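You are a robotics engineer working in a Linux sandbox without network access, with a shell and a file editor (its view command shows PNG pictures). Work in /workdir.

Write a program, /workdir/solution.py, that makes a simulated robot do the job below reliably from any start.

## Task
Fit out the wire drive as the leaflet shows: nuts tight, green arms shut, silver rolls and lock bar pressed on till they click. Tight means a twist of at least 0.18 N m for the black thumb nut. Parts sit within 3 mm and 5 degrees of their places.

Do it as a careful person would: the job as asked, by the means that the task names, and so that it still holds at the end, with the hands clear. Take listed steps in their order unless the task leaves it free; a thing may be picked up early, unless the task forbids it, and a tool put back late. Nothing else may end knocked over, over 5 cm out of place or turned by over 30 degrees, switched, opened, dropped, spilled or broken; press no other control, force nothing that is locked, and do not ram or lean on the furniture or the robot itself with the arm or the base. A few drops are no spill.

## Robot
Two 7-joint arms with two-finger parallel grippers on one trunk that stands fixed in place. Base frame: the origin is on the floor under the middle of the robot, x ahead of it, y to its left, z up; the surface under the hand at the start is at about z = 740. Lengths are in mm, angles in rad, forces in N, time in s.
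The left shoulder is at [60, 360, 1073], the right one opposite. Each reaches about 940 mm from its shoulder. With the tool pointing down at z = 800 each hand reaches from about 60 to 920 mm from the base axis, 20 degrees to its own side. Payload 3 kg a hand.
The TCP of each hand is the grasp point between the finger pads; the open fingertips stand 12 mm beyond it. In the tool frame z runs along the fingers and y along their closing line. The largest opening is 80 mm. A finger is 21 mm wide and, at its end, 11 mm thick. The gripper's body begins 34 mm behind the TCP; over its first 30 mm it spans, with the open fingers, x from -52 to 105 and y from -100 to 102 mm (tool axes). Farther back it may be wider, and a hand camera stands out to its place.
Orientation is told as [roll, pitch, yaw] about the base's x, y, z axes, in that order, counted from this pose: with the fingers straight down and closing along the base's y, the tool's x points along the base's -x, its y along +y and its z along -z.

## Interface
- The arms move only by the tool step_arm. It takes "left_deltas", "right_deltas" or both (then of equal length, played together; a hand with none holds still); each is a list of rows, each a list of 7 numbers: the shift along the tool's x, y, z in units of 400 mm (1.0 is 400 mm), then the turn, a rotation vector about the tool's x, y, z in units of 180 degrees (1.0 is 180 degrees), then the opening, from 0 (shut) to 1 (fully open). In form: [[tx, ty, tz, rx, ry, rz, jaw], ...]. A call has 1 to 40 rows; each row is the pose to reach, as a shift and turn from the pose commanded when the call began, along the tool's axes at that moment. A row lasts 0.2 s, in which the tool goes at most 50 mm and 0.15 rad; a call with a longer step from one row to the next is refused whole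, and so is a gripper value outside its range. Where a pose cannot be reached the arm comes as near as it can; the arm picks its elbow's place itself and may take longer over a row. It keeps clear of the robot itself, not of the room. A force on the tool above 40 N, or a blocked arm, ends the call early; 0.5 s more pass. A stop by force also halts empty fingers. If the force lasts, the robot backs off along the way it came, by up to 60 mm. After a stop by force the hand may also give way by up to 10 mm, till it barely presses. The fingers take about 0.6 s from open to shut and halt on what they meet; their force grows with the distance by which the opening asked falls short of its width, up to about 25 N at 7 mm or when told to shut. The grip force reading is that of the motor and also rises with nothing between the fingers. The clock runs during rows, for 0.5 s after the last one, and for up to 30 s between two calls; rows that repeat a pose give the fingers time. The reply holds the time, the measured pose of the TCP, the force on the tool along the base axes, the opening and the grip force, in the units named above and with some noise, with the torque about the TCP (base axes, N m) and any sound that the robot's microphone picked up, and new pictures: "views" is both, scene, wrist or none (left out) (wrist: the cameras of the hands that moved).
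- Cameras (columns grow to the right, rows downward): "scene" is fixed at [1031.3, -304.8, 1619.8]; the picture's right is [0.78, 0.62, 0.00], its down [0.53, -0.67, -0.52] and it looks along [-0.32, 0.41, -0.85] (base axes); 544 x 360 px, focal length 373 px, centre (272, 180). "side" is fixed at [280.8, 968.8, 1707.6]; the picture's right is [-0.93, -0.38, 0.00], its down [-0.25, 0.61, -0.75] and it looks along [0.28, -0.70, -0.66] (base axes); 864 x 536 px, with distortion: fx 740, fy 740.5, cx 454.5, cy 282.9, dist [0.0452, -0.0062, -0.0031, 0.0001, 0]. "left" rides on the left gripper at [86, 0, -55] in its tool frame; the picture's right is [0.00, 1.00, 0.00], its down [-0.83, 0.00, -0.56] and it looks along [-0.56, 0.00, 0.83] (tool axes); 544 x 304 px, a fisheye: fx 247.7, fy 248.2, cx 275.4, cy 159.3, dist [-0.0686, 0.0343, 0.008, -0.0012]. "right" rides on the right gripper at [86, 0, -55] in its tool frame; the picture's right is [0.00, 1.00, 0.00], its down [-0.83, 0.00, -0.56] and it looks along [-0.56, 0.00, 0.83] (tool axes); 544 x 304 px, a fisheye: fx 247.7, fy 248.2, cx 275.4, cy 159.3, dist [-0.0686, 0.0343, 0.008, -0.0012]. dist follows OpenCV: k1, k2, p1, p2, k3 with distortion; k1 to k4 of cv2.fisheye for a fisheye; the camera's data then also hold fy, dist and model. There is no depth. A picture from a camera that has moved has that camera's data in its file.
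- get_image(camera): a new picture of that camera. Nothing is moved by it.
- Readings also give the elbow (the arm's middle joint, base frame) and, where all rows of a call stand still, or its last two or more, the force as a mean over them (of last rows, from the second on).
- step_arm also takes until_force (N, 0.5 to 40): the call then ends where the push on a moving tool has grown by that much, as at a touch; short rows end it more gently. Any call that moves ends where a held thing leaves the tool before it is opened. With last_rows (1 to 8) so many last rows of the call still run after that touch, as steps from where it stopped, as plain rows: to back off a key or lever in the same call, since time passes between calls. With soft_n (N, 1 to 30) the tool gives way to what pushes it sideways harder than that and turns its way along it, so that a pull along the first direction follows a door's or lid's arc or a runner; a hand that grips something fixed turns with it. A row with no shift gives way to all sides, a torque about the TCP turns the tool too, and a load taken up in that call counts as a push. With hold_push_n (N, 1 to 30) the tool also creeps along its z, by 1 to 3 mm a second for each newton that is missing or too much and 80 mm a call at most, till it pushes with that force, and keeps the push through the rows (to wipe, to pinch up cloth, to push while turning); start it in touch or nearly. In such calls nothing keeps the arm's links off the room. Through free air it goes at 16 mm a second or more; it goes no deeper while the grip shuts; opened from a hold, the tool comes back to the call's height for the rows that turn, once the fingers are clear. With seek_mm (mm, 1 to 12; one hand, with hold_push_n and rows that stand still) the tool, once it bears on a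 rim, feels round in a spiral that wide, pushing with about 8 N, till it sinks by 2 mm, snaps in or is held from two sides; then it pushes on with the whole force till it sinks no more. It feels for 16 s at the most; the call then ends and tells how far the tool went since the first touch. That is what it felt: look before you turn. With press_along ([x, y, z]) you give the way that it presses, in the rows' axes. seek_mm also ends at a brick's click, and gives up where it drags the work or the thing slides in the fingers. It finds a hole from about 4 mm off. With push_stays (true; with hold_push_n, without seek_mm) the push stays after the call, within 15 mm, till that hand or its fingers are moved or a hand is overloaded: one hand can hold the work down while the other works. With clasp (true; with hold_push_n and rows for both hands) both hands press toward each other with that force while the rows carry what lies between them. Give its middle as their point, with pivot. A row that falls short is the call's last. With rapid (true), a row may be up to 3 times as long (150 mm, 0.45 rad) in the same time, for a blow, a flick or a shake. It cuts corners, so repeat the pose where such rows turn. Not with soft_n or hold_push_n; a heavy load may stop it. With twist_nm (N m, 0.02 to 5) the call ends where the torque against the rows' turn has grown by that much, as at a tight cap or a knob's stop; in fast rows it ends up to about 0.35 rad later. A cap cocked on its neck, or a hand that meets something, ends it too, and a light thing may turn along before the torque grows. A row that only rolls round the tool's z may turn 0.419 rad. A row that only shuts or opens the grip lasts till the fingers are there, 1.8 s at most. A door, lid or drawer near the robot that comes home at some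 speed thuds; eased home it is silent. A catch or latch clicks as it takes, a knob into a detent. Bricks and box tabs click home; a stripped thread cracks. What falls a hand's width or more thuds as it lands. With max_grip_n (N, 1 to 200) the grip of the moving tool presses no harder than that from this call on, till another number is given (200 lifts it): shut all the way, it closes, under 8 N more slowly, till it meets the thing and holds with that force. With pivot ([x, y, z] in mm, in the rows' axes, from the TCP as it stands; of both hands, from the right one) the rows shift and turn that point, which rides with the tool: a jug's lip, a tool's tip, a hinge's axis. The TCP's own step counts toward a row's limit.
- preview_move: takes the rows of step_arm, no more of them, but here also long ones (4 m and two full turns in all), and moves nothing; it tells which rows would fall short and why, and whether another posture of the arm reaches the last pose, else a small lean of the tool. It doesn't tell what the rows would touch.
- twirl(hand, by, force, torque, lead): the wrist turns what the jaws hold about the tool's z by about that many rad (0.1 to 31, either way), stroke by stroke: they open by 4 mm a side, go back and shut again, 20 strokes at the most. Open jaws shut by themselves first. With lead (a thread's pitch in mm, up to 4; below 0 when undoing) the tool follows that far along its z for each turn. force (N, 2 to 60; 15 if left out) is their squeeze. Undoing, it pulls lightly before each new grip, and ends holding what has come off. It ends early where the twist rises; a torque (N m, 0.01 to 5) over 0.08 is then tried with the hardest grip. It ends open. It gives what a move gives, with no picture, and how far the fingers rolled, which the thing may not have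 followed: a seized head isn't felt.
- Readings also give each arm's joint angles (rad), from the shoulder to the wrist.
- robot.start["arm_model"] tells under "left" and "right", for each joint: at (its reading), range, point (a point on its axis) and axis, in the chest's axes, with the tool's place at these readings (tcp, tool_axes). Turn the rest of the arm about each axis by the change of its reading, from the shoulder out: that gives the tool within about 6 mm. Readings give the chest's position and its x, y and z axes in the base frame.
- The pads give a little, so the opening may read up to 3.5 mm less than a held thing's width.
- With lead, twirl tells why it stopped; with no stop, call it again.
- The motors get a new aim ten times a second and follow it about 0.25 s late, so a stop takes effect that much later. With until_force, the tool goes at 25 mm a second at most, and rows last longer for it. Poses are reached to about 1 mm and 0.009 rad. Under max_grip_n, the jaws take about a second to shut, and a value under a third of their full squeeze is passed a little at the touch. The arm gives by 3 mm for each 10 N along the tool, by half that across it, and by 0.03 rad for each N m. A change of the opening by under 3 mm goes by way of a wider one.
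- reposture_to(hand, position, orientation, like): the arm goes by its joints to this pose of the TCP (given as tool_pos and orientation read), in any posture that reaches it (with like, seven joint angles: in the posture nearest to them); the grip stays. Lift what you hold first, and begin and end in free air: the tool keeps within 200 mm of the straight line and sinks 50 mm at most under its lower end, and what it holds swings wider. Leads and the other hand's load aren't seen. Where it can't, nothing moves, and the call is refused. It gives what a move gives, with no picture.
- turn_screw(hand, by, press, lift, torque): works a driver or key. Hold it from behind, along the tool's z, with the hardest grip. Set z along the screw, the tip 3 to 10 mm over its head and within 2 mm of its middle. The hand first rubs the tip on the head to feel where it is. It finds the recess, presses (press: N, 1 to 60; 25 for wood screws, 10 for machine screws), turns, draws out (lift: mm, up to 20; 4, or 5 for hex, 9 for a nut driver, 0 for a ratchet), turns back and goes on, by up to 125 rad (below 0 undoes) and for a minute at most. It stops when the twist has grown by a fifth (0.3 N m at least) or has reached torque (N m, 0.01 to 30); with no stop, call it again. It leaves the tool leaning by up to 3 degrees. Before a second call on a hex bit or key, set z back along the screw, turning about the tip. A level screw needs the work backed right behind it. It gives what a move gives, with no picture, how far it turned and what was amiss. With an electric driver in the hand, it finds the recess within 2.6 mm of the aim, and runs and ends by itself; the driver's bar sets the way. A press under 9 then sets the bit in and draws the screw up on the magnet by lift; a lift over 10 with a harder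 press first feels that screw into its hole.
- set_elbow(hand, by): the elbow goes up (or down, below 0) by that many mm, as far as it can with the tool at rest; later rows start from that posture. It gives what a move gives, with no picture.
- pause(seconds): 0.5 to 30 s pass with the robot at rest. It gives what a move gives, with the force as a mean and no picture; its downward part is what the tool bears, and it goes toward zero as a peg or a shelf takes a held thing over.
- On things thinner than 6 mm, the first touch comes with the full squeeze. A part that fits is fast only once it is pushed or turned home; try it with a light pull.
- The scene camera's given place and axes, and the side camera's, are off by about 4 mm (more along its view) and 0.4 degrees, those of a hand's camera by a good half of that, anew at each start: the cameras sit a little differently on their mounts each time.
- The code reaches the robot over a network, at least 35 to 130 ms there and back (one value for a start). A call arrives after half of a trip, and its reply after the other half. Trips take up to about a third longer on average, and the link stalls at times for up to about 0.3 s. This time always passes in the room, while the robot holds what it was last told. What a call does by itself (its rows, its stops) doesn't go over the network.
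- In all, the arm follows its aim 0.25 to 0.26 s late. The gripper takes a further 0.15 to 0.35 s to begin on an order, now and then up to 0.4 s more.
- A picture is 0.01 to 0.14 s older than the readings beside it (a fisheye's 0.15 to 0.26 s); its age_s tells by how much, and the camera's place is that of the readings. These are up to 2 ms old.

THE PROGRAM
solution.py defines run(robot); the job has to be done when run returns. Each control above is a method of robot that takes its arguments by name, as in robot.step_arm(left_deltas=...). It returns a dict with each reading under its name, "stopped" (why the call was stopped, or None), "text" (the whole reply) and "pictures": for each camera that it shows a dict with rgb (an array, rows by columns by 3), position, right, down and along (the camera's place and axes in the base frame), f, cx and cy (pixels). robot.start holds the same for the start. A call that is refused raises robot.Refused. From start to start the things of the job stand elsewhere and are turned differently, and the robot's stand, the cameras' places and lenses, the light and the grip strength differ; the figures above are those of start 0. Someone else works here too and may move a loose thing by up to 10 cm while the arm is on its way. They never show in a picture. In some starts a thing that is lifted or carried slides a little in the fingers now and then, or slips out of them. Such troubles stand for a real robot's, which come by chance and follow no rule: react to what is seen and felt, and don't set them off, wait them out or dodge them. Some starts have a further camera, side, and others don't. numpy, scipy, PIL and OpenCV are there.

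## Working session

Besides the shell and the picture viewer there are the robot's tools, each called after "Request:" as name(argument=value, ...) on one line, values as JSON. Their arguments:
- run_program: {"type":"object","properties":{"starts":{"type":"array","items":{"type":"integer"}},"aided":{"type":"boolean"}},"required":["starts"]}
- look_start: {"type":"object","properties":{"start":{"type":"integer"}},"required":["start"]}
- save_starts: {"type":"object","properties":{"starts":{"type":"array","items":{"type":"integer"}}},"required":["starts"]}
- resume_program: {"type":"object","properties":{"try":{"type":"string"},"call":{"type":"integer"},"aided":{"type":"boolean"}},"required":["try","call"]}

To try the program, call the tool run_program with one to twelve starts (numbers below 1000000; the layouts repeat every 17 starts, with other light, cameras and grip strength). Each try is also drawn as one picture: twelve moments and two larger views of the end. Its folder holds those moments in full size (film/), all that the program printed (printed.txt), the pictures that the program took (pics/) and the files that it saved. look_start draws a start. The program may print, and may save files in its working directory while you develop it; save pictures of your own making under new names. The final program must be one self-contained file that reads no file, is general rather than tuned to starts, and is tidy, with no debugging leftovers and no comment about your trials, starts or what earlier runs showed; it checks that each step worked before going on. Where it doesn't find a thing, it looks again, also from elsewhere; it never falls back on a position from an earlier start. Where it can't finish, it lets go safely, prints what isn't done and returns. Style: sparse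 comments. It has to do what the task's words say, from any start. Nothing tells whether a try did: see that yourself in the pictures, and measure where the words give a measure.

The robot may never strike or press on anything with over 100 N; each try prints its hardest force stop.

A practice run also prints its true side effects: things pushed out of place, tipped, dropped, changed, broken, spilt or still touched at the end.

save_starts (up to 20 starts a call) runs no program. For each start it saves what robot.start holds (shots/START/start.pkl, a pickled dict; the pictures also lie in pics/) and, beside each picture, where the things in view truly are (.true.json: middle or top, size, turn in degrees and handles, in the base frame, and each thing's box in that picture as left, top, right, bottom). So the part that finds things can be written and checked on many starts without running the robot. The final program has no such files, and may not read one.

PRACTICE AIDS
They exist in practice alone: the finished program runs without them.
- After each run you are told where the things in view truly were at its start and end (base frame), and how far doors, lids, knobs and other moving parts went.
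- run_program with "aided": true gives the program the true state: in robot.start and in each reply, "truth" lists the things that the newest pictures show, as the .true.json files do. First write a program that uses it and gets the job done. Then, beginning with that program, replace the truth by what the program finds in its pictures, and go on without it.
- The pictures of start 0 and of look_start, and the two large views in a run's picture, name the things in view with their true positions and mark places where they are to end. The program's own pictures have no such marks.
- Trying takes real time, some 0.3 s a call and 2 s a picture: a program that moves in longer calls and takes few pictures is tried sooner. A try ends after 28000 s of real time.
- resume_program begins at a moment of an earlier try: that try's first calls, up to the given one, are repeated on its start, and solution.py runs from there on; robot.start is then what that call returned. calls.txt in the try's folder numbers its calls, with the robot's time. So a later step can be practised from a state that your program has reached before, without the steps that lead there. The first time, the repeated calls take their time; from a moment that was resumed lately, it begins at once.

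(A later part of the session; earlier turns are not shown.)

View /workdir/v/a.png

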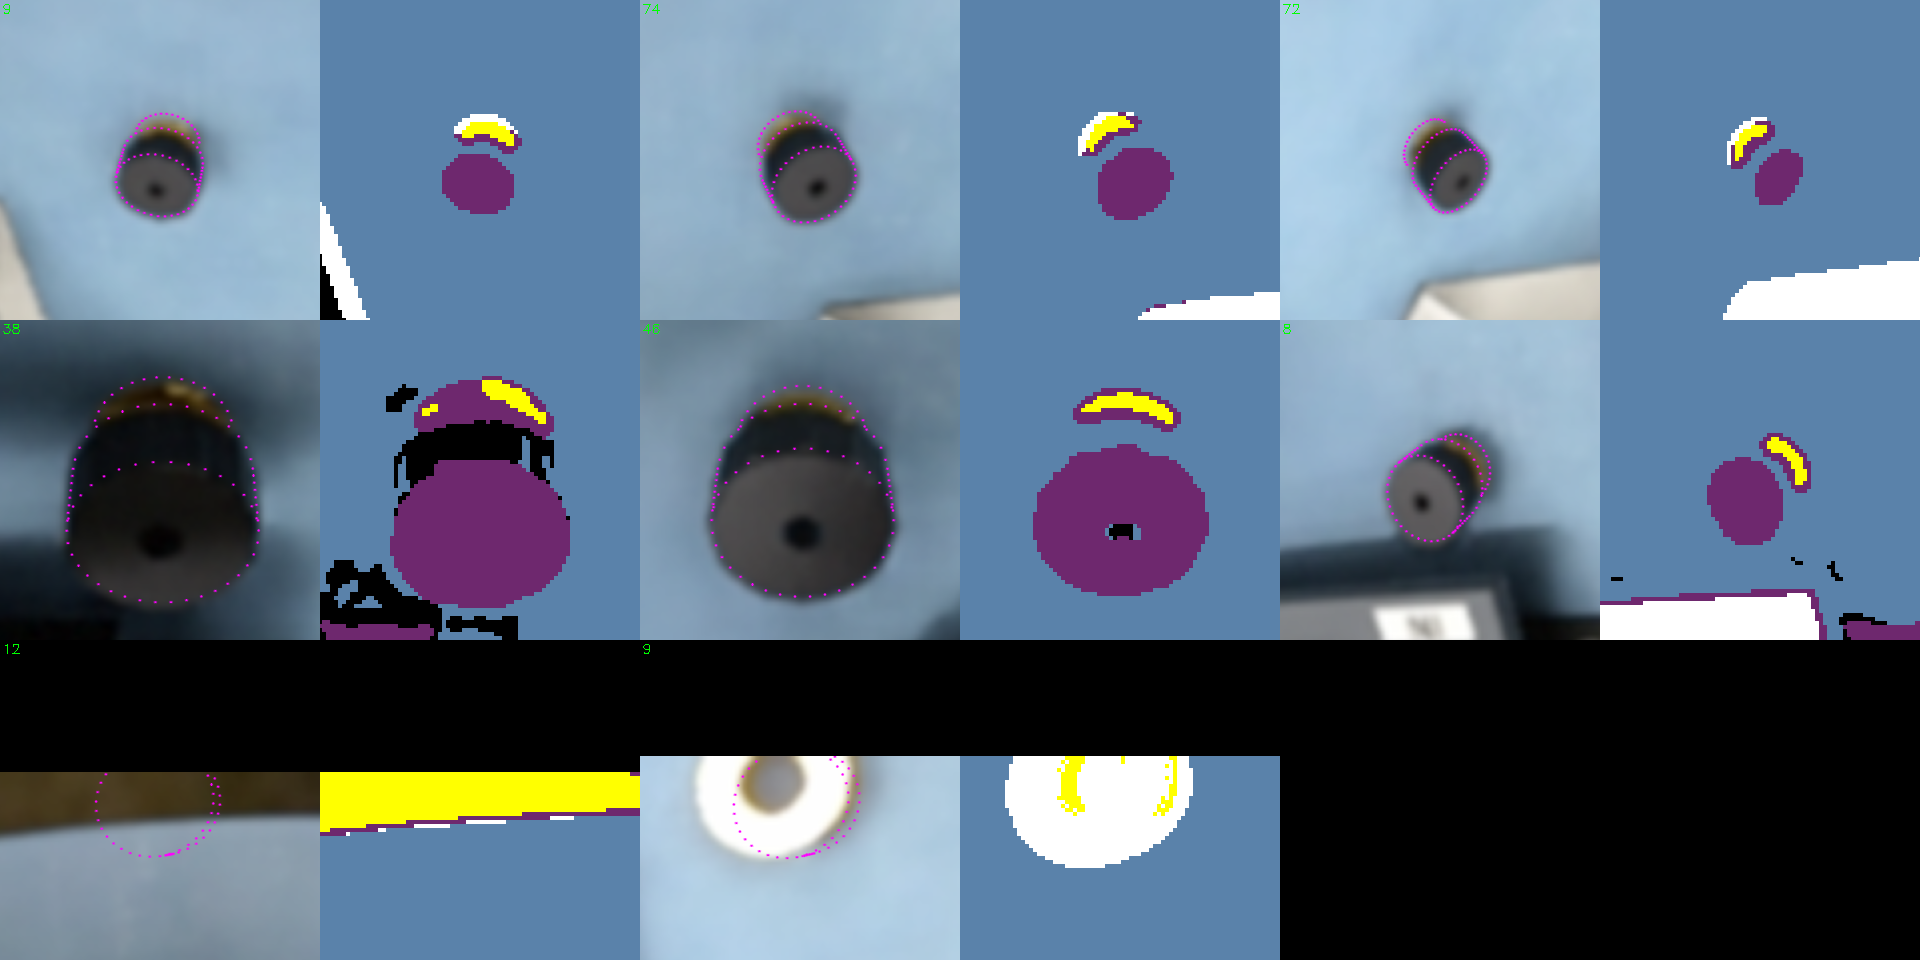

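```bash
cd /workdir && cat mk.sh && wc -l src/*.py dev.py rp.py && cat src/a_shapes.py src/b_vision.py
```

```text
#!/bin/sh
# mk.sh [final]
cd /workdir
cat src/*.py > solution.py
[ "$1" = final ] || cat dev.py >> solution.py
python3 -m py_compile solution.py && wc -l solution.py
  239 src/a_shapes.py
  207 src/b_vision.py
  221 src/c_scene.py
  176 src/d_hand.py
  368 src/e_job.py
   69 dev.py
   40 rp.py
 1320 total
"""Fits out the wire drive: gold rolls, thumb nuts, guides, arms, silver rolls, lock bar.

Lengths are in mm and angles in rad. Poses are 4x4 matrices in the base frame; a tool
pose is also written as a stance, (x, y, z, yaw, pitch).
"""
import itertools
from dataclasses import dataclass

import cv2
import numpy as np
from scipy import ndimage
from scipy.optimize import least_squares
from scipy.spatial.transform import Rotation

PI = np.pi
TOOL_DOWN = np.diag([-1.0, 1.0, -1.0, 1.0])


class GiveUp(Exception):
    pass


# ---------------------------------------------------------------- geometry

def frame(x=0.0, y=0.0, z=0.0, yaw=0.0, pitch=0.0, roll=0.0):
    cy, sy, cp, sp = np.cos(yaw), np.sin(yaw), np.cos(pitch), np.sin(pitch)
    cr, sr = np.cos(roll), np.sin(roll)
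    return np.array([[cy * cp, cy * sp * sr - sy * cr, cy * sp * cr + sy * sr, x],
                     [sy * cp, sy * sp * sr + cy * cr, sy * sp * cr - cy * sr, y],
                     [-sp, cp * sr, cp * cr, z],
                     [0, 0, 0, 1.0]])


def nudge(shift, rotation):
    pose = frame(*shift)
    pose[:3, :3] = Rotation.from_rotvec(rotation).as_matrix()
    return pose


def tool_frame(stance):
    return frame(*stance) @ TOOL_DOWN


def inverse(pose):
    return np.linalg.inv(pose)


def apply(pose, points):
    return np.asarray(points, float) @ pose[:3, :3].T + pose[:3, 3]


def rotation_vector(pose):
    return Rotation.from_matrix(pose[:3, :3]).as_rotvec()


def heading(vector):
    return np.arctan2(vector[1], vector[0])


def wrap(angle, period=2 * PI):
    return (angle + period / 2) % period - period / 2


def length(vectors):
    return np.linalg.norm(vectors, axis=-1)


def lattice(*axes):
    return np.array(list(itertools.product(*axes)), float)


class Prism:
    """An upright convex solid; edges names those that show: top, bottom, sides."""

    def __init__(self, outline, low, high, edges, solid):
        self.outline, self.low, self.high = outline, low, high
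        self.edges, self.solid = edges, solid
        count = len(outline)
        self.corners = np.c_[np.tile(outline, (2, 1)), np.repeat([low, high], count)]
        self.sides = np.roll(outline, -1, 0) - outline
        walls = np.c_[self.sides[:, 1], -self.sides[:, 0], np.zeros(count)]
        walls /= length(walls)[:, None]
        self.normals = np.vstack([walls, [0, 0, 1], [0, 0, -1]])
        self.offsets = np.r_[(walls[:, :2] * outline).sum(1), high, -low]

    def hides(self, points, eye):
        outside = points @ self.normals.T - self.offsets + 0.25
        rate = (eye - points) @ self.normals.T
        crossing = -outside / np.where(rate == 0, 1e-9, rate)
        return np.where(rate < 0, crossing, 0).max(1) < np.where(rate >= 0, crossing, 1).min(1)

    def edge_points(self, eye, spacing):
        """Rows of (point, direction) along the edges that can be seen from the eye."""
        facing = self.normals @ eye > self.offsets
        walls, lines = facing[:-2], []
        for i, (corner, side) in enumerate(zip(self.outline, self.sides)):
            if 't' in self.edges and (walls[i] or facing[-2]):
                lines.append((*corner, self.high, *side, 0))
            if 'b' in self.edges and (walls[i] or facing[-1]):
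                lines.append((*corner, self.low, *side, 0))
            if 's' in self.edges and walls[i] != walls[i - 1]:
                lines.append((*corner, self.low, 0, 0, self.high - self.low))
        rows = []
        for line in np.array(lines):
            size = length(line[3:])
            count = max(1, int(size / spacing))
            rows += [(*(line[:3] + line[3:] * (k + 0.5) / count), *line[3:] / size)
                     for k in range(count)]
        return np.array(rows).reshape(-1, 6)


def disc(x, y, radius, low, high, edges='', solid=True):
    count = 36 if radius > 10 else 18
    angles = np.arange(count) * 2 * PI / count
    outline = np.c_[x + radius * np.cos(angles), y + radius * np.sin(angles)]
    return Prism(outline, low, high, edges, solid)


def block(x, y, long, wide, low, high, edges='', solid=True, yaw=0.0):
    corners = np.array([[1, -1, 0], [1, 1, 0], [-1, 1, 0], [-1, -1, 0]]) * [long / 2, wide / 2, 0]
    return Prism(apply(frame(x, y, 0, yaw), corners)[:, :2], low, high, edges, solid)


def link(end, wide, low, high, edges):
    return block(end[0] / 2, end[1] / 2, length(end), wide, low, high, edges, yaw=heading(end))


# ---------------------------------------------------------------- the kit

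@dataclass(eq=False)
class Kind:
    name: str
    colour: str
    size: tuple
    shapes: list
    grip_height: float
    round: bool = False

    @property
    def corners(self):
        return np.vstack([shape.corners for shape in self.shapes if shape.solid])


def roll(name, colour, bore):
    shapes = [disc(0, 0, 19.7, -6, 6, 'tb'), disc(0, 0, bore, 5.9, 6, 't', solid=False)]
    return Kind(name, colour, (40, 40, 12), shapes, 8.5, round=True)


def guide(colour, shade):
    return Kind(colour + ' guide', shade, (24, 12, 34), [block(0, 0, 24, 12, -17, 17, 'tbs')], 12)


GOLD = roll('gold roll', 'yellow', 8.8)
SILVER = roll('silver roll', 'pale', 5.4)
NUT = Kind('thumb nut', 'dark', (28, 28, 24),
           [disc(0, 0, 13.8, -1.3, 12, 'tbs'), disc(0, 0, 11.3, -12, -9.5, 'b'),
            disc(0, 0, 8, -9.5, -1.3)], 8.5, round=True)
BLUE, YELLOW, WHITE = guide('blue', 'blue'), guide('yellow', 'yellow'), guide('white', 'pale')
BAR = Kind('lock bar', 'red', (78, 22, 16),
           [block(0, 0, 78, 22, -8, 8, 'tbs')], 7)
KINDS = (GOLD, NUT, BLUE, YELLOW, WHITE, SILVER, BAR)

# The drive's frame lies on top of its plate, midway between the arms' pivots; x points
# from the gears to the handles and y to the side marked IN.
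PLATE_HEIGHT = 40
PIVOT_Y = 92
ARM_OPEN = PI / 4
ROLL_PIN = np.array([-24.6, -55.9])
HANDLE = np.array([18.6, -67.8])


def drive_shapes():
    shapes = [block(-12.9, 0, 184.2, 228.8, -10, 0, 't'),
              block(-12.9, 0, 170, 215, -PLATE_HEIGHT, -10),
              block(-25, 0, 96, 290, -PLATE_HEIGHT, -30),
              disc(18.8, 0, 7.9, 0, 23.9, 'tsb'), disc(18.8, 0, 4.2, 23.9, 37.5, 'ts')]
    for y in (-88.3, 88.3):
        shapes.append(block(-95, y, 12.5, 34.5, 0, 0.1, 't', solid=False))
    for y in (-36, 36):
        shapes += [disc(-65.5, y, 19.6, 0, 6.3, 't'), disc(-65.5, y, 7.6, 6.3, 17.8, 'tsb'),
                   disc(-65.5, y, 2.9, 17.8, 32, 'ts')]
    for y in (-78, 0, 78):
        shapes += [block(-45.1, y, 18.7, 30.7, 0, 9.2, 't'),
                   block(-45.1, y, 14, 25.9, 9.1, 9.2, 't', solid=False)]
    return shapes


def arm_shapes(side):
    pin, handle = ROLL_PIN * [1, side], HANDLE * [1, side]
    return [disc(0, 0, 12, 0, 5.9, 't'), disc(*pin, 15, 0, 5.9, 't'),
            link(pin, 16, 0, 5.9, 't'), link(handle, 13.8, 0, 5.9, 't'),
            disc(*handle, 7.8, 0, 23.6, 'ts'), disc(*handle, 4.3, 23.6, 35.6, 'ts'),
            disc(*pin, 3.9, 5.9, 19, 'ts'), disc(0, 0, 6, 5.9, 10)]


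def arm_frame(side, angle):
    return frame(0, side * PIVOT_Y, 0, side * angle)


DRIVE = drive_shapes()
ARMS = {1: arm_shapes(1), -1: arm_shapes(-1)}


@dataclass(eq=False)
class Seat:
    label: str
    kind: Kind
    place: tuple
    lead_in: float
    push: float
    clicks: bool = False


# In the leaflet's order; lead_in is the height above its place at which a part meets it.
GOLD_SEATS = [Seat('left gold roll', GOLD, (-65.5, 36, 12.2), 26, 6),
              Seat('right gold roll', GOLD, (-65.5, -36, 12.2), 26, 6)]
NUT_SEATS = [Seat('left thumb nut', NUT, (-65.5, 36, 30.2), 14, 4),
             Seat('right thumb nut', NUT, (-65.5, -36, 30.2), 14, 4)]
GUIDE_SEATS = [Seat('blue guide', BLUE, (-45.1, 78, 17), 9.2, 6),
               Seat('white guide', WHITE, (-45.1, -78, 17), 9.2, 6),
               Seat('yellow guide', YELLOW, (-45.1, 0, 17), 9.2, 6)]
SILVER_SEATS = [Seat('left silver roll', SILVER, (-24.6, 36.1, 12), 13, 12, clicks=True),
                Seat('right silver roll', SILVER, (-24.6, -36.1, 12), 13, 12, clicks=True)]
BAR_SEAT = Seat('lock bar', BAR, (18.7, 0, 32), 13.5, 12, clicks=True)


@dataclass(eq=False)
class Part:
    kind: Kind
    pose: np.ndarray
    score: float = 1.0

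    @property
    def centre(self):
        return self.pose[:3, 3]

    @property
    def body(self):
        return self.kind.shapes, self.pose


# ---------------------------------------------------------------- pictures

# The bench's light blue as log(R/G), log(B/G); each camera's cast is measured against it.
BENCH_TINT = np.array([-0.21, 0.13])


class Camera:
    """A hand's fisheye camera; mount is its pose in the tool frame."""

    def __init__(self, picture, tool):
        self.focal = np.array([picture['f'], picture.get('fy', picture['f'])])
        self.centre = np.array([picture['cx'], picture['cy']])
        self.distortion = np.asarray(picture['dist'], float)
        pose = frame(*picture['position'])
        pose[:3, :3] = Rotation.from_matrix(
            np.array([picture['right'], picture['down'], picture['along']]).T).as_matrix()
        self.mount = inverse(tool) @ pose
        self.bench_tint = None
        self.shape = picture['rgb'].shape[:2]
        pixels = np.indices(self.shape)[::-1].transpose(1, 2, 0)
        self.rays = self.rays_through(pixels)
        self.in_lens = length(pixels - self.centre) < 255

    def bend(self, angle):
        return angle * np.polyval([*self.distortion[::-1], 1], angle ** 2)

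    def rays_through(self, pixels):
        flat = (pixels - self.centre) / self.focal
        radius = length(flat) + 1e-9
        table = np.linspace(0, 1.5, 600)
        angle = np.interp(radius, self.bend(table), table)
        return np.concatenate([flat * (np.sin(angle) / radius)[..., None],
                               np.cos(angle)[..., None]], -1)

    def project(self, points):
        radius = length(points[..., :2]) + 1e-9
        angle = np.minimum(np.arctan2(radius, points[..., 2]), 1.6)
        return points[..., :2] * (self.bend(angle) / radius)[..., None] * self.focal + self.centre


class View:
    def __init__(self, camera, rgb, tool, opening):
        self.camera, self.tool = camera, tool
        self.image = cv2.GaussianBlur(rgb.astype(np.float32), (0, 0), 0.7)
        own = np.zeros(camera.shape, np.uint8)
        for side in (1, -1):
            pad = lattice((-11, 11), (0, 13), (-9, 13))
            root = np.r_[lattice((-11, 11), (6, 13), (-8,)), lattice((-13, 13), (10, 27), (-22, -34))]
            for piece in (pad, root):
                self.paint(own, apply(tool, (piece + [0, opening / 2 - 0.5, 0]) * [1, side, 1]))
        self.clear = camera.in_lens & (grow(own, 2) == 0)
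        self.clear[int(0.9 * camera.shape[0]):] = False

    @property
    def pose(self):
        return self.tool @ self.camera.mount

    @property
    def eye(self):
        return self.pose[:3, 3]

    def project(self, points):
        return self.camera.project(apply(inverse(self.pose), points))

    def on_level(self, pixels, z):
        rays = self.camera.rays_through(np.asarray(pixels, float)) @ self.pose[:3, :3].T
        return self.eye + rays * ((z - self.eye[2]) / np.minimum(rays[..., 2:], -1e-3))

    def sample(self, image, points):
        """The image's values where the points are seen, 0 outside the picture."""
        pixels = self.project(points)
        return ndimage.map_coordinates(image, np.moveaxis(pixels, -1, 0)[::-1], order=0)

    def paint(self, canvas, points, origin=0):
        hull = cv2.convexHull(np.round((self.project(points) - origin) * 16).astype(np.int32))
        cv2.fillConvexPoly(canvas, hull, 1, shift=4)

    def cover(self, bodies):
        canvas = np.zeros(self.camera.shape, np.uint8)
        for shapes, pose in bodies:
            for shape in shapes:
                sides = [shape.corners]
                if length(shape.sides).max() > 50:
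                    steps = np.tile(shape.sides, (2, 1)) @ np.eye(2, 3)
                    sides = [shape.corners + steps * k / 6 for k in range(6)]
                self.paint(canvas, apply(pose, np.vstack(sides)))
        return canvas

    def colours(self):
        """Masks by colour name; shadows keep the bench's tint, so they count as bench."""
        logs = np.log(self.image + 3)
        tint = np.dstack([logs[..., 0] - logs[..., 1], logs[..., 2] - logs[..., 1]])
        light = self.image.mean(2)
        if self.camera.bench_tint is None:
            lit = tint[self.clear & (light > np.percentile(light, 50))]
            lit = lit[lit[:, 1] - lit[:, 0] > np.percentile(lit[:, 1] - lit[:, 0], 95) - 0.12]
            self.camera.bench_tint = np.median(lit, 0)
        white = self.camera.bench_tint - BENCH_TINT
        red, blue = np.moveaxis(tint - white, 2, 0)
        soft = cv2.GaussianBlur(tint, (0, 0), 0.8) - white
        blueness = soft @ BENCH_TINT / (BENCH_TINT @ BENCH_TINT)
        masks = {'bench': (blueness > 0.5) & (length(soft - BENCH_TINT) < 0.22) & (light > 8)}
        lit = light[masks['bench'] & self.clear]
        level = np.percentile(lit, 60) if lit.size > 500 else np.percentile(light, 80)
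        bright = self.image.max(2) > 0.2 * level
        glaring = (self.image[..., :2].min(2) > 225) & (np.maximum(blue, tint[..., 1]) < -0.08)
        masks['red'] = bright & (red > 0.5) & (blue > -0.5 * red)
        masks['blue'] = bright & (blue - red > 0.8) & (blue > 0.15)
        masks['green'] = bright & (red < -0.28) & (blue < -0.2)
        masks['yellow'] = glaring | bright & (blue < -0.24) & (red > -0.13) & ~masks['red']
        grey = (blueness <= 0.5) & ~(masks['red'] | masks['green'] | masks['yellow'])
        masks['pale'] = grey & (light > 0.52 * level)
        masks['dark'] = grey & ~masks['pale']
        return {name: mask & self.clear for name, mask in masks.items()}


def grow(mask, radius):
    size = 2 * radius + 1
    return cv2.dilate(mask.astype(np.uint8) if mask.dtype == bool else mask,
                      cv2.getStructuringElement(cv2.MORPH_ELLIPSE, (size, size)))


def hidden(points, eye, bodies):
    result = np.zeros(len(points), bool)
    for shapes, pose in bodies:
        back = inverse(pose)
        local, local_eye = apply(back, points), apply(back, eye)
        for shape in shapes:
            if shape.solid:
                result |= shape.hides(local, local_eye)
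    return result


def nearest_edges(image, pixels, normals, reach):
    """Offset and strength of the clearest edge along each normal."""
    steps = np.arange(-reach - 1, reach + 1.01, 0.5)
    profile = 0
    for aside in (-1, 0, 1):
        start = pixels + aside * normals[:, ::-1] * [-1, 1]
        where = (start[:, None] + normals[:, None] * steps[:, None]).astype(np.float32)
        profile = profile + cv2.remap(image, where[..., 0], where[..., 1], cv2.INTER_CUBIC) / 3
    slope = length(profile[:, 2:] - profile[:, :-2])
    before, here, after = slope[:, :-2], slope[:, 1:-1], slope[:, 2:]
    steps = steps[2:-2]
    merit = np.sqrt(here) * ((here >= after) & (here > before)) * np.exp(-(steps / reach) ** 2)
    best = np.arange(len(pixels)), merit.argmax(1)
    curve = np.minimum(before[best] - 2 * here[best] + after[best], -1e-6)
    offset = steps[best[1]] + 0.5 * np.clip(0.5 * (before[best] - after[best]) / curve, -0.5, 0.5)
    return offset, here[best] * (merit[best] > 0)


def match_edges(view, bodies, others, reach):
    """Pairs model edge points with picture edges: body index, point, pixel, normal, weight."""
    index, local, world = [], [], []
    for k, (shapes, pose) in enumerate(bodies):
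        spacing = max(1.5, length(view.eye - pose[:3, 3]) / 90)
        for shape in shapes:
            rows = shape.edge_points(apply(inverse(pose), view.eye), spacing)
            ends = np.stack([apply(pose, rows[:, :3]), apply(pose, rows[:, :3] + rows[:, 3:])], 1)
            seen = view.sample(view.clear, ends[:, 0])
            seen[seen] = ~hidden(ends[seen, 0], view.eye, bodies + others)
            index += [k] * seen.sum()
            local.append(rows[seen, :3])
            world.append(ends[seen])
    if len(index) < 8:
        return None
    pixels = view.project(np.vstack(world))
    along = pixels[:, 1] - pixels[:, 0]
    normals = along[:, ::-1] * [1, -1] / (length(along)[:, None] + 1e-9)
    offset, strength = nearest_edges(view.image, pixels[:, 0], normals, reach)
    return (np.array(index), np.vstack(local), pixels[:, 0] + normals * offset[:, None], normals,
            np.clip((strength - 2) / 10, 0, 1))


def align(views, model, slack, reaches, others=()):
    """Fits the parameters of model(x) -> bodies to the edges in the views.

    The parameters start at 0 and slack tells how far each may be off. Returns them with
    the share of the model's edges that lie on an edge of the pictures.
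    """
    x, share = np.zeros(len(slack)), 0.0
    for reach in reaches:
        bodies = model(x)
        matches = [(view, match_edges(view, bodies, list(others), reach)) for view in views]
        matches = [(view, match) for view, match in matches if match]
        if not matches:
            return x, 0.0

        def misses(x):
            poses = np.array([pose for _, pose in model(x)])
            result = []
            for view, (index, points, pixels, normals, _) in matches:
                world = np.einsum('nij,nj->ni', poses[index, :3, :3], points) + poses[index, :3, 3]
                result.append(((view.project(world) - pixels) * normals).sum(1))
            return np.concatenate(result)

        def residuals(x):
            miss = misses(x) / scale
            return np.r_[weights * scale * np.sign(miss) * np.sqrt(np.log1p(miss ** 2)), x / slack]

        weights, scale = np.concatenate([match[4] for _, match in matches]), reach / 4
        x = least_squares(residuals, x, x_scale=slack, max_nfev=8).x
        share = np.mean((np.abs(misses(x)) < 1) * np.minimum(1, 3 * weights))
    model(x)
    return x, share
```

```bash
cd /workdir && cat src/c_scene.py src/d_hand.py
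```

```text
# ---------------------------------------------------------------- the bench and what is on it

CELL = 2.5
MAP_ORIGIN = np.array([250.0, -750.0])
MAP_SHAPE = (400, 640)
MAP_POINTS = np.indices(MAP_SHAPE).transpose(1, 2, 0) * CELL + MAP_ORIGIN


def map_level(z):
    return np.dstack([MAP_POINTS, np.full(MAP_SHAPE, float(z))])


def map_value(grid, points):
    cells = np.round((points[..., :2] - MAP_ORIGIN) / CELL).astype(int)
    return grid[np.clip(cells[..., 0], 0, MAP_SHAPE[0] - 1), np.clip(cells[..., 1], 0, MAP_SHAPE[1] - 1)]


def draw_outline(grid, points, origin, value):
    cells = np.round((points[:, 1::-1] - origin[::-1]) / CELL * 16).astype(np.int32)
    cv2.fillConvexPoly(grid, cv2.convexHull(cells), float(value), shift=4)


def resting_poses(kind):
    """The ways in which a part can lie, each with its lowest point at z = 0."""
    yaws = [0.0] if kind.round else np.arange(0, PI, PI / 15)
    return [frame(0, 0, kind.size[2] / 2, yaw) for yaw in yaws]


def match_outline(view, votes, known, kind, rest, pixel, z, box):
    """Slides the part's outline over a box of the picture; returns the best Part."""
    pose = frame(*view.on_level(pixel, z + rest[2, 3])[:2], z) @ rest
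    corners = view.project(apply(pose, kind.corners))
    origin = np.floor(corners.min(0)).astype(int) - 5
    width, height = np.ceil(corners.max(0)).astype(int) + 6 - origin
    if max(width, height) > 260:
        return Part(kind, pose, 0)
    inside = np.zeros((height, width), np.uint8)
    for shape in kind.shapes:
        view.paint(inside, apply(pose, shape.corners), origin)
    ring = grow(inside, 4) - grow(inside, 1)
    anchor = np.round(pixel).astype(int) - origin
    left, top = box[:2] - anchor
    rows = np.arange(top, top + box[3] + height - 1)
    cols = np.arange(left, left + box[2] + width - 1)

    def mean_under(image, stencil):
        patch = np.pad(image, 300)[np.ix_(rows + 300, cols + 300)].astype(np.float32)
        return cv2.matchTemplate(patch, stencil.astype(np.float32), cv2.TM_CCORR) / stencil.sum()

    seen, seen_ring = mean_under(known, inside), mean_under(known, ring)
    score = (mean_under(votes, inside) / np.maximum(seen, 0.75)
             - (mean_under(votes, ring) + 0.25) / (seen_ring + 0.25) + 0.2)
    row, col = np.unravel_index(score.argmax(), score.shape)
    shift = box[:2] + [col, row] - np.round(pixel)
    pose[:3, 3] = view.on_level(pixel + shift, pose[2, 3])
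    return Part(kind, pose, float(score[row, col]))


def refine_on_bench(view, part, others):
    def model(x):
        pose = frame(yaw=x[2]) @ part.pose
        pose[:3, 3] = part.centre + [x[0], x[1], 0]
        return [(part.kind.shapes, pose)]

    x, share = align([view], model, np.array([3, 3, 0.3]), (4, 2.5, 2), others)
    return Part(part.kind, model(x)[0][1], (part.score + share) / 2)


class Scene:
    def __init__(self, bench):
        self.bench = bench
        self.drive = None
        self.arm_angles = {1: ARM_OPEN, -1: ARM_OPEN}
        self.leaflet = []
        self.loose = []
        self.fitted = {}
        self.free = np.zeros(MAP_SHAPE, bool)
        self.paper_edge = np.zeros((0, 2))

    def seat_pose(self, seat):
        return self.drive @ frame(*seat.place, PI / 2)

    def drive_bodies(self, drive=None, angles=None):
        drive = self.drive if drive is None else drive
        angles = angles or self.arm_angles
        return [(DRIVE, drive)] + [(ARMS[side], drive @ arm_frame(side, angles[side])) for side in ARMS]

    def fixed_bodies(self):
        return self.drive_bodies() + [part.body for part in self.fitted.values()] + self.leaflet

    def heights(self, without=None):
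        """Height maps with the obstacles widened by 2.5, 5 and 10 mm."""
        grid = np.full(MAP_SHAPE, self.bench, np.float32)
        bodies = self.fixed_bodies() + [part.body for part in self.loose if part is not without]
        solids = [apply(pose, shape.corners) for shapes, pose in bodies for shape in shapes]
        for corners in sorted(solids, key=lambda corners: corners[:, 2].max()):
            draw_outline(grid, corners, MAP_ORIGIN, corners[:, 2].max())
        return [grow(grid, cells) for cells in (1, 2, 4)]

    def spot_drive(self, view):
        """Finds the two open green arms in a view from above."""
        z = self.bench + PLATE_HEIGHT
        green = view.sample(view.colours()['green'], map_level(z + 5)).astype(np.float32)
        best = 0.5
        for yaw in np.arange(-PI, PI, PI / 45):
            stencil = np.zeros((101, 101), np.float32)
            for shapes, pose in self.drive_bodies(frame(yaw=yaw))[1:]:
                for shape in shapes:
                    draw_outline(stencil, apply(pose, shape.corners), np.full(2, -50 * CELL), 1)
            _, score, _, (col, row) = cv2.minMaxLoc(
                cv2.matchTemplate(green + np.float32(0.01), stencil, cv2.TM_CCORR_NORMED))
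            if score > best:
                best, self.drive = score, frame(*MAP_POINTS[row + 50, col + 50], z, yaw)
        return self.drive is not None

    def fit_drive(self, views, reaches, place=False, mount=False):
        """Fits the arms' angles and, if asked, the drive's place and the camera's mount."""
        camera = views[0].camera
        drive, angles, old_mount = self.drive, self.arm_angles, camera.mount
        slack = np.r_[0.2, 0.2, np.array([20, 20, 10, 0.1])[:4 * place],
                      np.array([3, 3, 3, 0.006, 0.006, 0.006])[:6 * mount]]

        def model(x):
            self.arm_angles = {1: angles[1] + x[0], -1: angles[-1] + x[1]}
            if place:
                self.drive = drive @ frame(*x[2:6])
                self.bench = self.drive[2, 3] - PLATE_HEIGHT
            if mount:
                camera.mount = old_mount @ nudge(x[-6:-3], x[-3:])
            return self.drive_bodies()

        return align(views, model, slack, reaches, [part.body for part in self.fitted.values()])[1]

    def note_leaflet(self, view, masks, off_drive):
        """Fits the leaflet's foot to the line along which paper meets the bench."""
        labels, count = ndimage.label(masks['pale'] & off_drive)
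        depth = np.maximum(-(view.camera.rays @ view.pose[2, :3]), 0.2)
        areas = ndimage.sum(((view.eye[2] - self.bench) / view.camera.focal[0]) ** 2 / depth ** 3,
                            labels, np.arange(count + 1))
        paper = (areas > 6000)[labels] & (labels > 0)
        rows, cols = np.nonzero(paper & (grow(masks['bench'], 1) > 0))
        points = view.on_level(np.c_[cols, rows], self.bench)[:, :2]
        near = length(points - self.drive[:2, 3]) < 500
        self.paper_edge = np.unique(np.vstack([self.paper_edge, np.round(points[near] / 3) * 3]), axis=0)
        best, foot = 25, None
        for yaw in np.arange(-0.8, 0.8, 0.01):
            back = self.paper_edge @ [np.cos(yaw), np.sin(yaw)]
            counts = np.convolve(np.bincount(np.clip(back / 2, 0, None).astype(int), minlength=3), [1, 1, 1], 'same')
            if counts.max() > best:
                best, foot = counts.max(), frame(yaw=yaw) @ frame(2 * counts.argmax() + 1, 0, self.bench)
        if foot is None:
            return
        local = apply(inverse(foot), np.c_[self.paper_edge, np.full(len(self.paper_edge), self.bench)])
        middle = np.median(local[np.abs(local[:, 0]) < 4, 1])
        spans = np.arange(0, 420, CELL)
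        ends = []
        for side in (-1, 1):
            probe = apply(foot, np.c_[spans * 0 + 14, middle + side * spans, spans * 0])
            bare = np.r_[map_value(self.free, probe), True].argmax()
            ends.append(middle + side * bare * CELL)
        steps = [block(96 + 0.05 * z, np.mean(ends), 193 - 0.7 * z, ends[1] - ends[0], z, z + 12)
                 for z in range(0, 265, 12)]
        self.leaflet = [(steps, foot)]

    def note(self, view):
        """Updates the free bench, the leaflet and the loose parts from one view."""
        masks = view.colours()
        drive = self.drive_bodies() + [part.body for part in self.fitted.values()]
        off_drive = grow(view.cover(drive), 3) == 0
        plain = cv2.erode((masks['bench'] & off_drive).astype(np.uint8), np.ones((3, 3)))
        in_range = length(map_level(self.bench) - view.eye) < 3 * (view.eye[2] - self.bench)
        self.free |= (view.sample(plain, map_level(self.bench)) > 0) & in_range
        if view.eye[2] > self.bench + 180:
            self.note_leaflet(view, masks, off_drive)
        known = view.clear & off_drive & (grow(view.cover(self.leaflet), 2) == 0)
        found = self.find_parts(view, masks, known)
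        in_view = [view.sample(known, apply(part.pose, part.kind.corners)).mean() > 0.9
                   and self.in_range(view, part) for part in self.loose]
        bare = [view.sample(masks['bench'], apply(part.pose, part.kind.corners * 0.5)).mean() > 0.6
                for part in self.loose]
        self.loose = found + [
            part for part, shown, gone in zip(self.loose, in_view, bare)
            if not (shown and gone) and all(length(part.centre - new.centre) > 18 for new in found)]
        return found

    def in_range(self, view, part):
        return length(part.centre - view.eye) < min(430, 2.2 * (view.eye[2] - self.bench))

    def find_parts(self, view, masks, known):
        found = []
        for colour in dict.fromkeys(kind.colour for kind in KINDS):
            mask = masks[colour] & known
            mask = cv2.morphologyEx(mask.astype(np.uint8), cv2.MORPH_OPEN, np.ones((3, 3))) > 0
            if colour == 'dark':
                mask |= masks['yellow'] & known & (grow(mask, 5) > 0)
            votes = ndimage.binary_fill_holes(mask)
            count, labels, boxes, centres = cv2.connectedComponentsWithStats(votes.astype(np.uint8))
            for k in range(1, count):
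                spot = view.on_level(centres[k], self.bench)
                area = boxes[k, 4] * (length(spot - view.eye) / view.camera.focal[0]) ** 2
                around = (grow(labels == k, 4) > 0) & ~votes
                if not 150 < area < 5000 or masks['bench'][around].mean() < 0.25:
                    continue
                for _ in range(3):
                    rows, cols = np.nonzero((labels == k) & votes)
                    if len(rows) < 0.2 * boxes[k, 4]:
                        break
                    part = max((match_outline(view, votes, known, kind, rest, np.array([cols.mean(), rows.mean()]),
                                              self.bench, boxes[k, :4])
                                for kind in KINDS if kind.colour == colour for rest in resting_poses(kind)),
                               key=lambda part: part.score)
                    if part.score < 0.55 or not self.in_range(view, part):
                        break
                    votes &= grow(view.cover([part.body]), 1) == 0
                    found.append(part)
        fixed = self.drive_bodies()
        found = [refine_on_bench(view, part, fixed + [other.body for other in found if other is not part])
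                 for part in found]
        return [part for part in found if part.score > 0.6]


# ---------------------------------------------------------------- the arms

def finger_points(opening):
    tips = lattice((-10.5, -5, 0, 5, 10.5), (0, 4, 8, 12), (12,))
    edges = lattice((-10.5, 0, 10.5), (0, 6, 12), (6, 0, -8))
    flare = np.vstack([lattice((-10.5, -5, 0, 5, 10.5), (12 + out,), (-8 - out,)) for out in (4, 8, 13)])
    one = np.vstack([tips, edges, flare]) + [0, opening / 2, 0]
    return np.vstack([one, one * [1, -1, 1]])


def body_points():
    palm = lattice(range(-18, 19, 6), range(-84, 85, 6), (-22.5,))
    body = lattice((-28, -14, 0, 14, 28), range(-99, 100, 6), (-33,))
    mounts = lattice((*range(-50, -29, 7), *range(35, 106, 7)), range(-30, 31, 6), (-33,))
    mounts[:, 2] -= 0.7 * np.maximum(mounts[:, 0] - 75, 0)
    wrist = lattice((-55, 55), (-95, -50, 0, 50, 95), (-110, -160, -210))
    return np.vstack([palm, body, mounts, wrist])


BODY_POINTS = body_points()


def clearance(heights, stance, opening, load=None, wide=False):
    """How far the gripper, and points that it carries, are above all that lies under them."""
    tool = tool_frame(stance)
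    groups = [(finger_points(opening), 0), (BODY_POINTS, 1)] + ([] if load is None else [(load, 0)])
    gaps = []
    for points, margin in groups:
        world = apply(tool, points)
        gaps.append((world[:, 2] - map_value(heights[margin + wide], world)).min())
    return min(gaps)


class Hand:
    UPPER_ARM, FOREARM, WRIST_LENGTH, WRIST_OFFSET = 326.6, 392.8, 207, 88

    def __init__(self, robot, name):
        self.robot, self.name = robot, name
        self.side = 1 if name == 'left' else -1
        model = robot.start['arm_model'][name]
        self.shoulder = np.add(robot.start['chest position'], model['point'][0])
        self.joint_ranges = model['range']
        self.read(robot.start)
        self.aim = self.tool
        self.jaw = min(80.0, self.opening)
        self.camera = Camera(robot.start['pictures'][name], self.tool)
        self.load = None

    def read(self, reply):
        self.reply = reply
        roll, pitch, yaw = reply[self.name + '_orientation']
        self.tool = frame(*reply[self.name + '_tool_pos'], yaw, pitch, roll) @ TOOL_DOWN
        self.opening = max(0.0, reply[self.name + '_opening'])
        self.force = np.array(reply[self.name + '_wrist_force'])
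        self.last_joint = reply[self.name + '_joint angles'][6]

    @property
    def stance(self):
        """The commanded pose, with the yaw counted on from the wrist's angle."""
        position, yaw = self.aim[:3, 3], heading(self.aim[:3, 1]) - PI / 2
        rough = heading(position - self.shoulder) + self.side * self.last_joint
        yaw = rough + wrap(yaw - rough)
        along = frame(yaw=-yaw)[:3, :3] @ self.aim[:3, 2]
        return np.r_[position, yaw, np.arctan2(-along[0], -along[2])]

    def reaches(self, stance, spare=3):
        """Checks the arm's length and the two wrist joints, with the elbow up."""
        along = tool_frame(stance)[:3, 2]
        flange = stance[:3] - self.WRIST_LENGTH * along - self.shoulder
        outward = flange - along * (flange @ along)
        wrist = flange - self.WRIST_OFFSET * outward / length(outward)
        span = length(wrist)
        if not 220 < span < self.UPPER_ARM + self.FOREARM - spare:
            return False
        at_wrist = np.arccos((self.FOREARM ** 2 + span ** 2 - self.UPPER_ARM ** 2) / (2 * self.FOREARM * span))
        forearm = np.arcsin(wrist[2] / span) - at_wrist - 0.21
        bend = forearm - np.arctan2(along[2], along[:2] @ wrist[:2] / length(wrist[:2]))
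        twist = self.side * (stance[3] - heading(wrist))
        low, high = self.joint_ranges[6]
        return bend > self.joint_ranges[5][0] + 0.1 and low + 0.2 < twist < high - 0.25

    def play(self, stances, **options):
        """Runs one row for each stance; tells whether all of them ran."""
        for first in range(0, len(stances), 40):
            goals = [tool_frame(stance) for stance in stances[first:first + 40]]
            steps = [inverse(self.aim) @ goal for goal in goals]
            rows = [np.r_[step[:3, 3] / 400, rotation_vector(step) / PI, self.jaw / 80].tolist()
                    for step in steps]
            extra = {key: value for key, value in options.items()
                     if key != 'views' or first + 40 >= len(stances)}
            self.read(self.robot.step_arm(**{self.name + '_deltas': rows}, **extra))
            error = inverse(goals[-1]) @ self.tool
            arrived = (not self.reply['stopped'] and length(error[:3, 3]) < 3
                       and length(rotation_vector(error)) < 0.03)
            if arrived and 'hold_push_n' not in options:
                self.aim = goals[-1] @ nudge(0.3 * error[:3, 3], 0.3 * rotation_vector(error))
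            else:
                self.aim = self.tool
            if not arrived:
                return False
        return True

    def move(self, *waypoints, step=40, **options):
        """Goes through the stances in straight lines, easing into each."""
        stances, here = [], self.stance
        for goal in map(np.asarray, waypoints):
            change = goal - here
            count = int(np.ceil(max(length(change[:3]) / step, length(change[3:]) / 0.12, 1e-6)))
            shares = np.arange(1, count + 1) / count
            if step > 10 and length(change[:3]) > 12:
                shares = np.r_[shares[:-1], 1 - 0.4 / count, 1 - 0.1 / count, 1]
            stances += [here + change * share for share in shares]
            here = goal
        if 'views' in options:
            stances.append(here)
        return self.play(stances, **options)

    def stay(self, rows, **options):
        return self.play([self.stance] * rows, **options)

    def set_jaw(self, opening, **options):
        self.jaw = float(np.clip(opening, 0, 80))
        self.stay(3, **options)

    def rise(self, height, **options):
        return self.move(self.stance + [0, 0, height, 0, 0], **options)

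    def view(self):
        """The picture of the last call, or else a new one."""
        if self.name not in self.reply.get('pictures', {}):
            self.stay(1, views='wrist')
        return View(self.camera, self.reply['pictures'][self.name]['rgb'], self.tool, self.opening)

    def heard(self, sound):
        return any(sound in line for line in self.reply['text'].splitlines() if line.startswith('heard'))

    def load_points(self):
        """The carried part's corners and faces in the tool frame."""
        if self.load is None:
            return None
        spans = [np.linspace(-size / 2, size / 2, int(size / 4) + 2) for size in self.load.kind.size]
        points = lattice(spans[0], spans[1], spans[2][[0, -1]])
        if self.load.kind.round:
            points = points[length(points[:, :2]) < self.load.kind.size[0] / 2 + 1]
        return apply(self.load.pose, points)

    def route(self, start, goal):
        """Corners of a way that stays in reach: leaning tools are drawn in before they turn."""
        def drawn_in(stance):
            out = stance[:2] - self.shoulder[:2]
            return np.r_[self.shoulder[:2] + out * min(1, 740 / length(out)), stance[2:]]

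        if all(self.reaches(stance, 0) for stance in np.linspace(start, goal, 12)[1:-1]):
            return [start, goal]
        upright = [1, 1, 1, 1, 0]
        return [start, drawn_in(start), drawn_in(start) * upright,
                drawn_in(goal) * upright, drawn_in(goal), goal]

    def travel(self, goal, heights, **options):
        """Goes up, across above everything on the way, and down to the goal."""
        start, goal = self.stance, np.asarray(goal, float)
        corners = self.route(start, goal)
        load, opening = self.load_points(), max(self.jaw, self.opening)
        level = -np.inf
        for here, there in zip(corners, corners[1:]):
            count = 2 + int(length(there[:2] - here[:2]) / 6 + length(there[3:] - here[3:]) / 0.06)
            for stance in np.linspace(here, there, count):
                level = max(level, stance[2] + 9 - clearance(heights, stance, opening, load, wide=True))
        if length(goal[:2] - start[:2]) < 3 and length(goal[3:] - start[3:]) < 0.05:
            return self.move(goal, **options)
        lifted = [np.r_[corner[:2], max(corner[2], level), corner[3:]] for corner in corners]
        way = [start, *lifted, goal]
        return self.move(*[there for here, there in zip(way, way[1:]) if length(there - here) > 0.01],
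                         **options)
```

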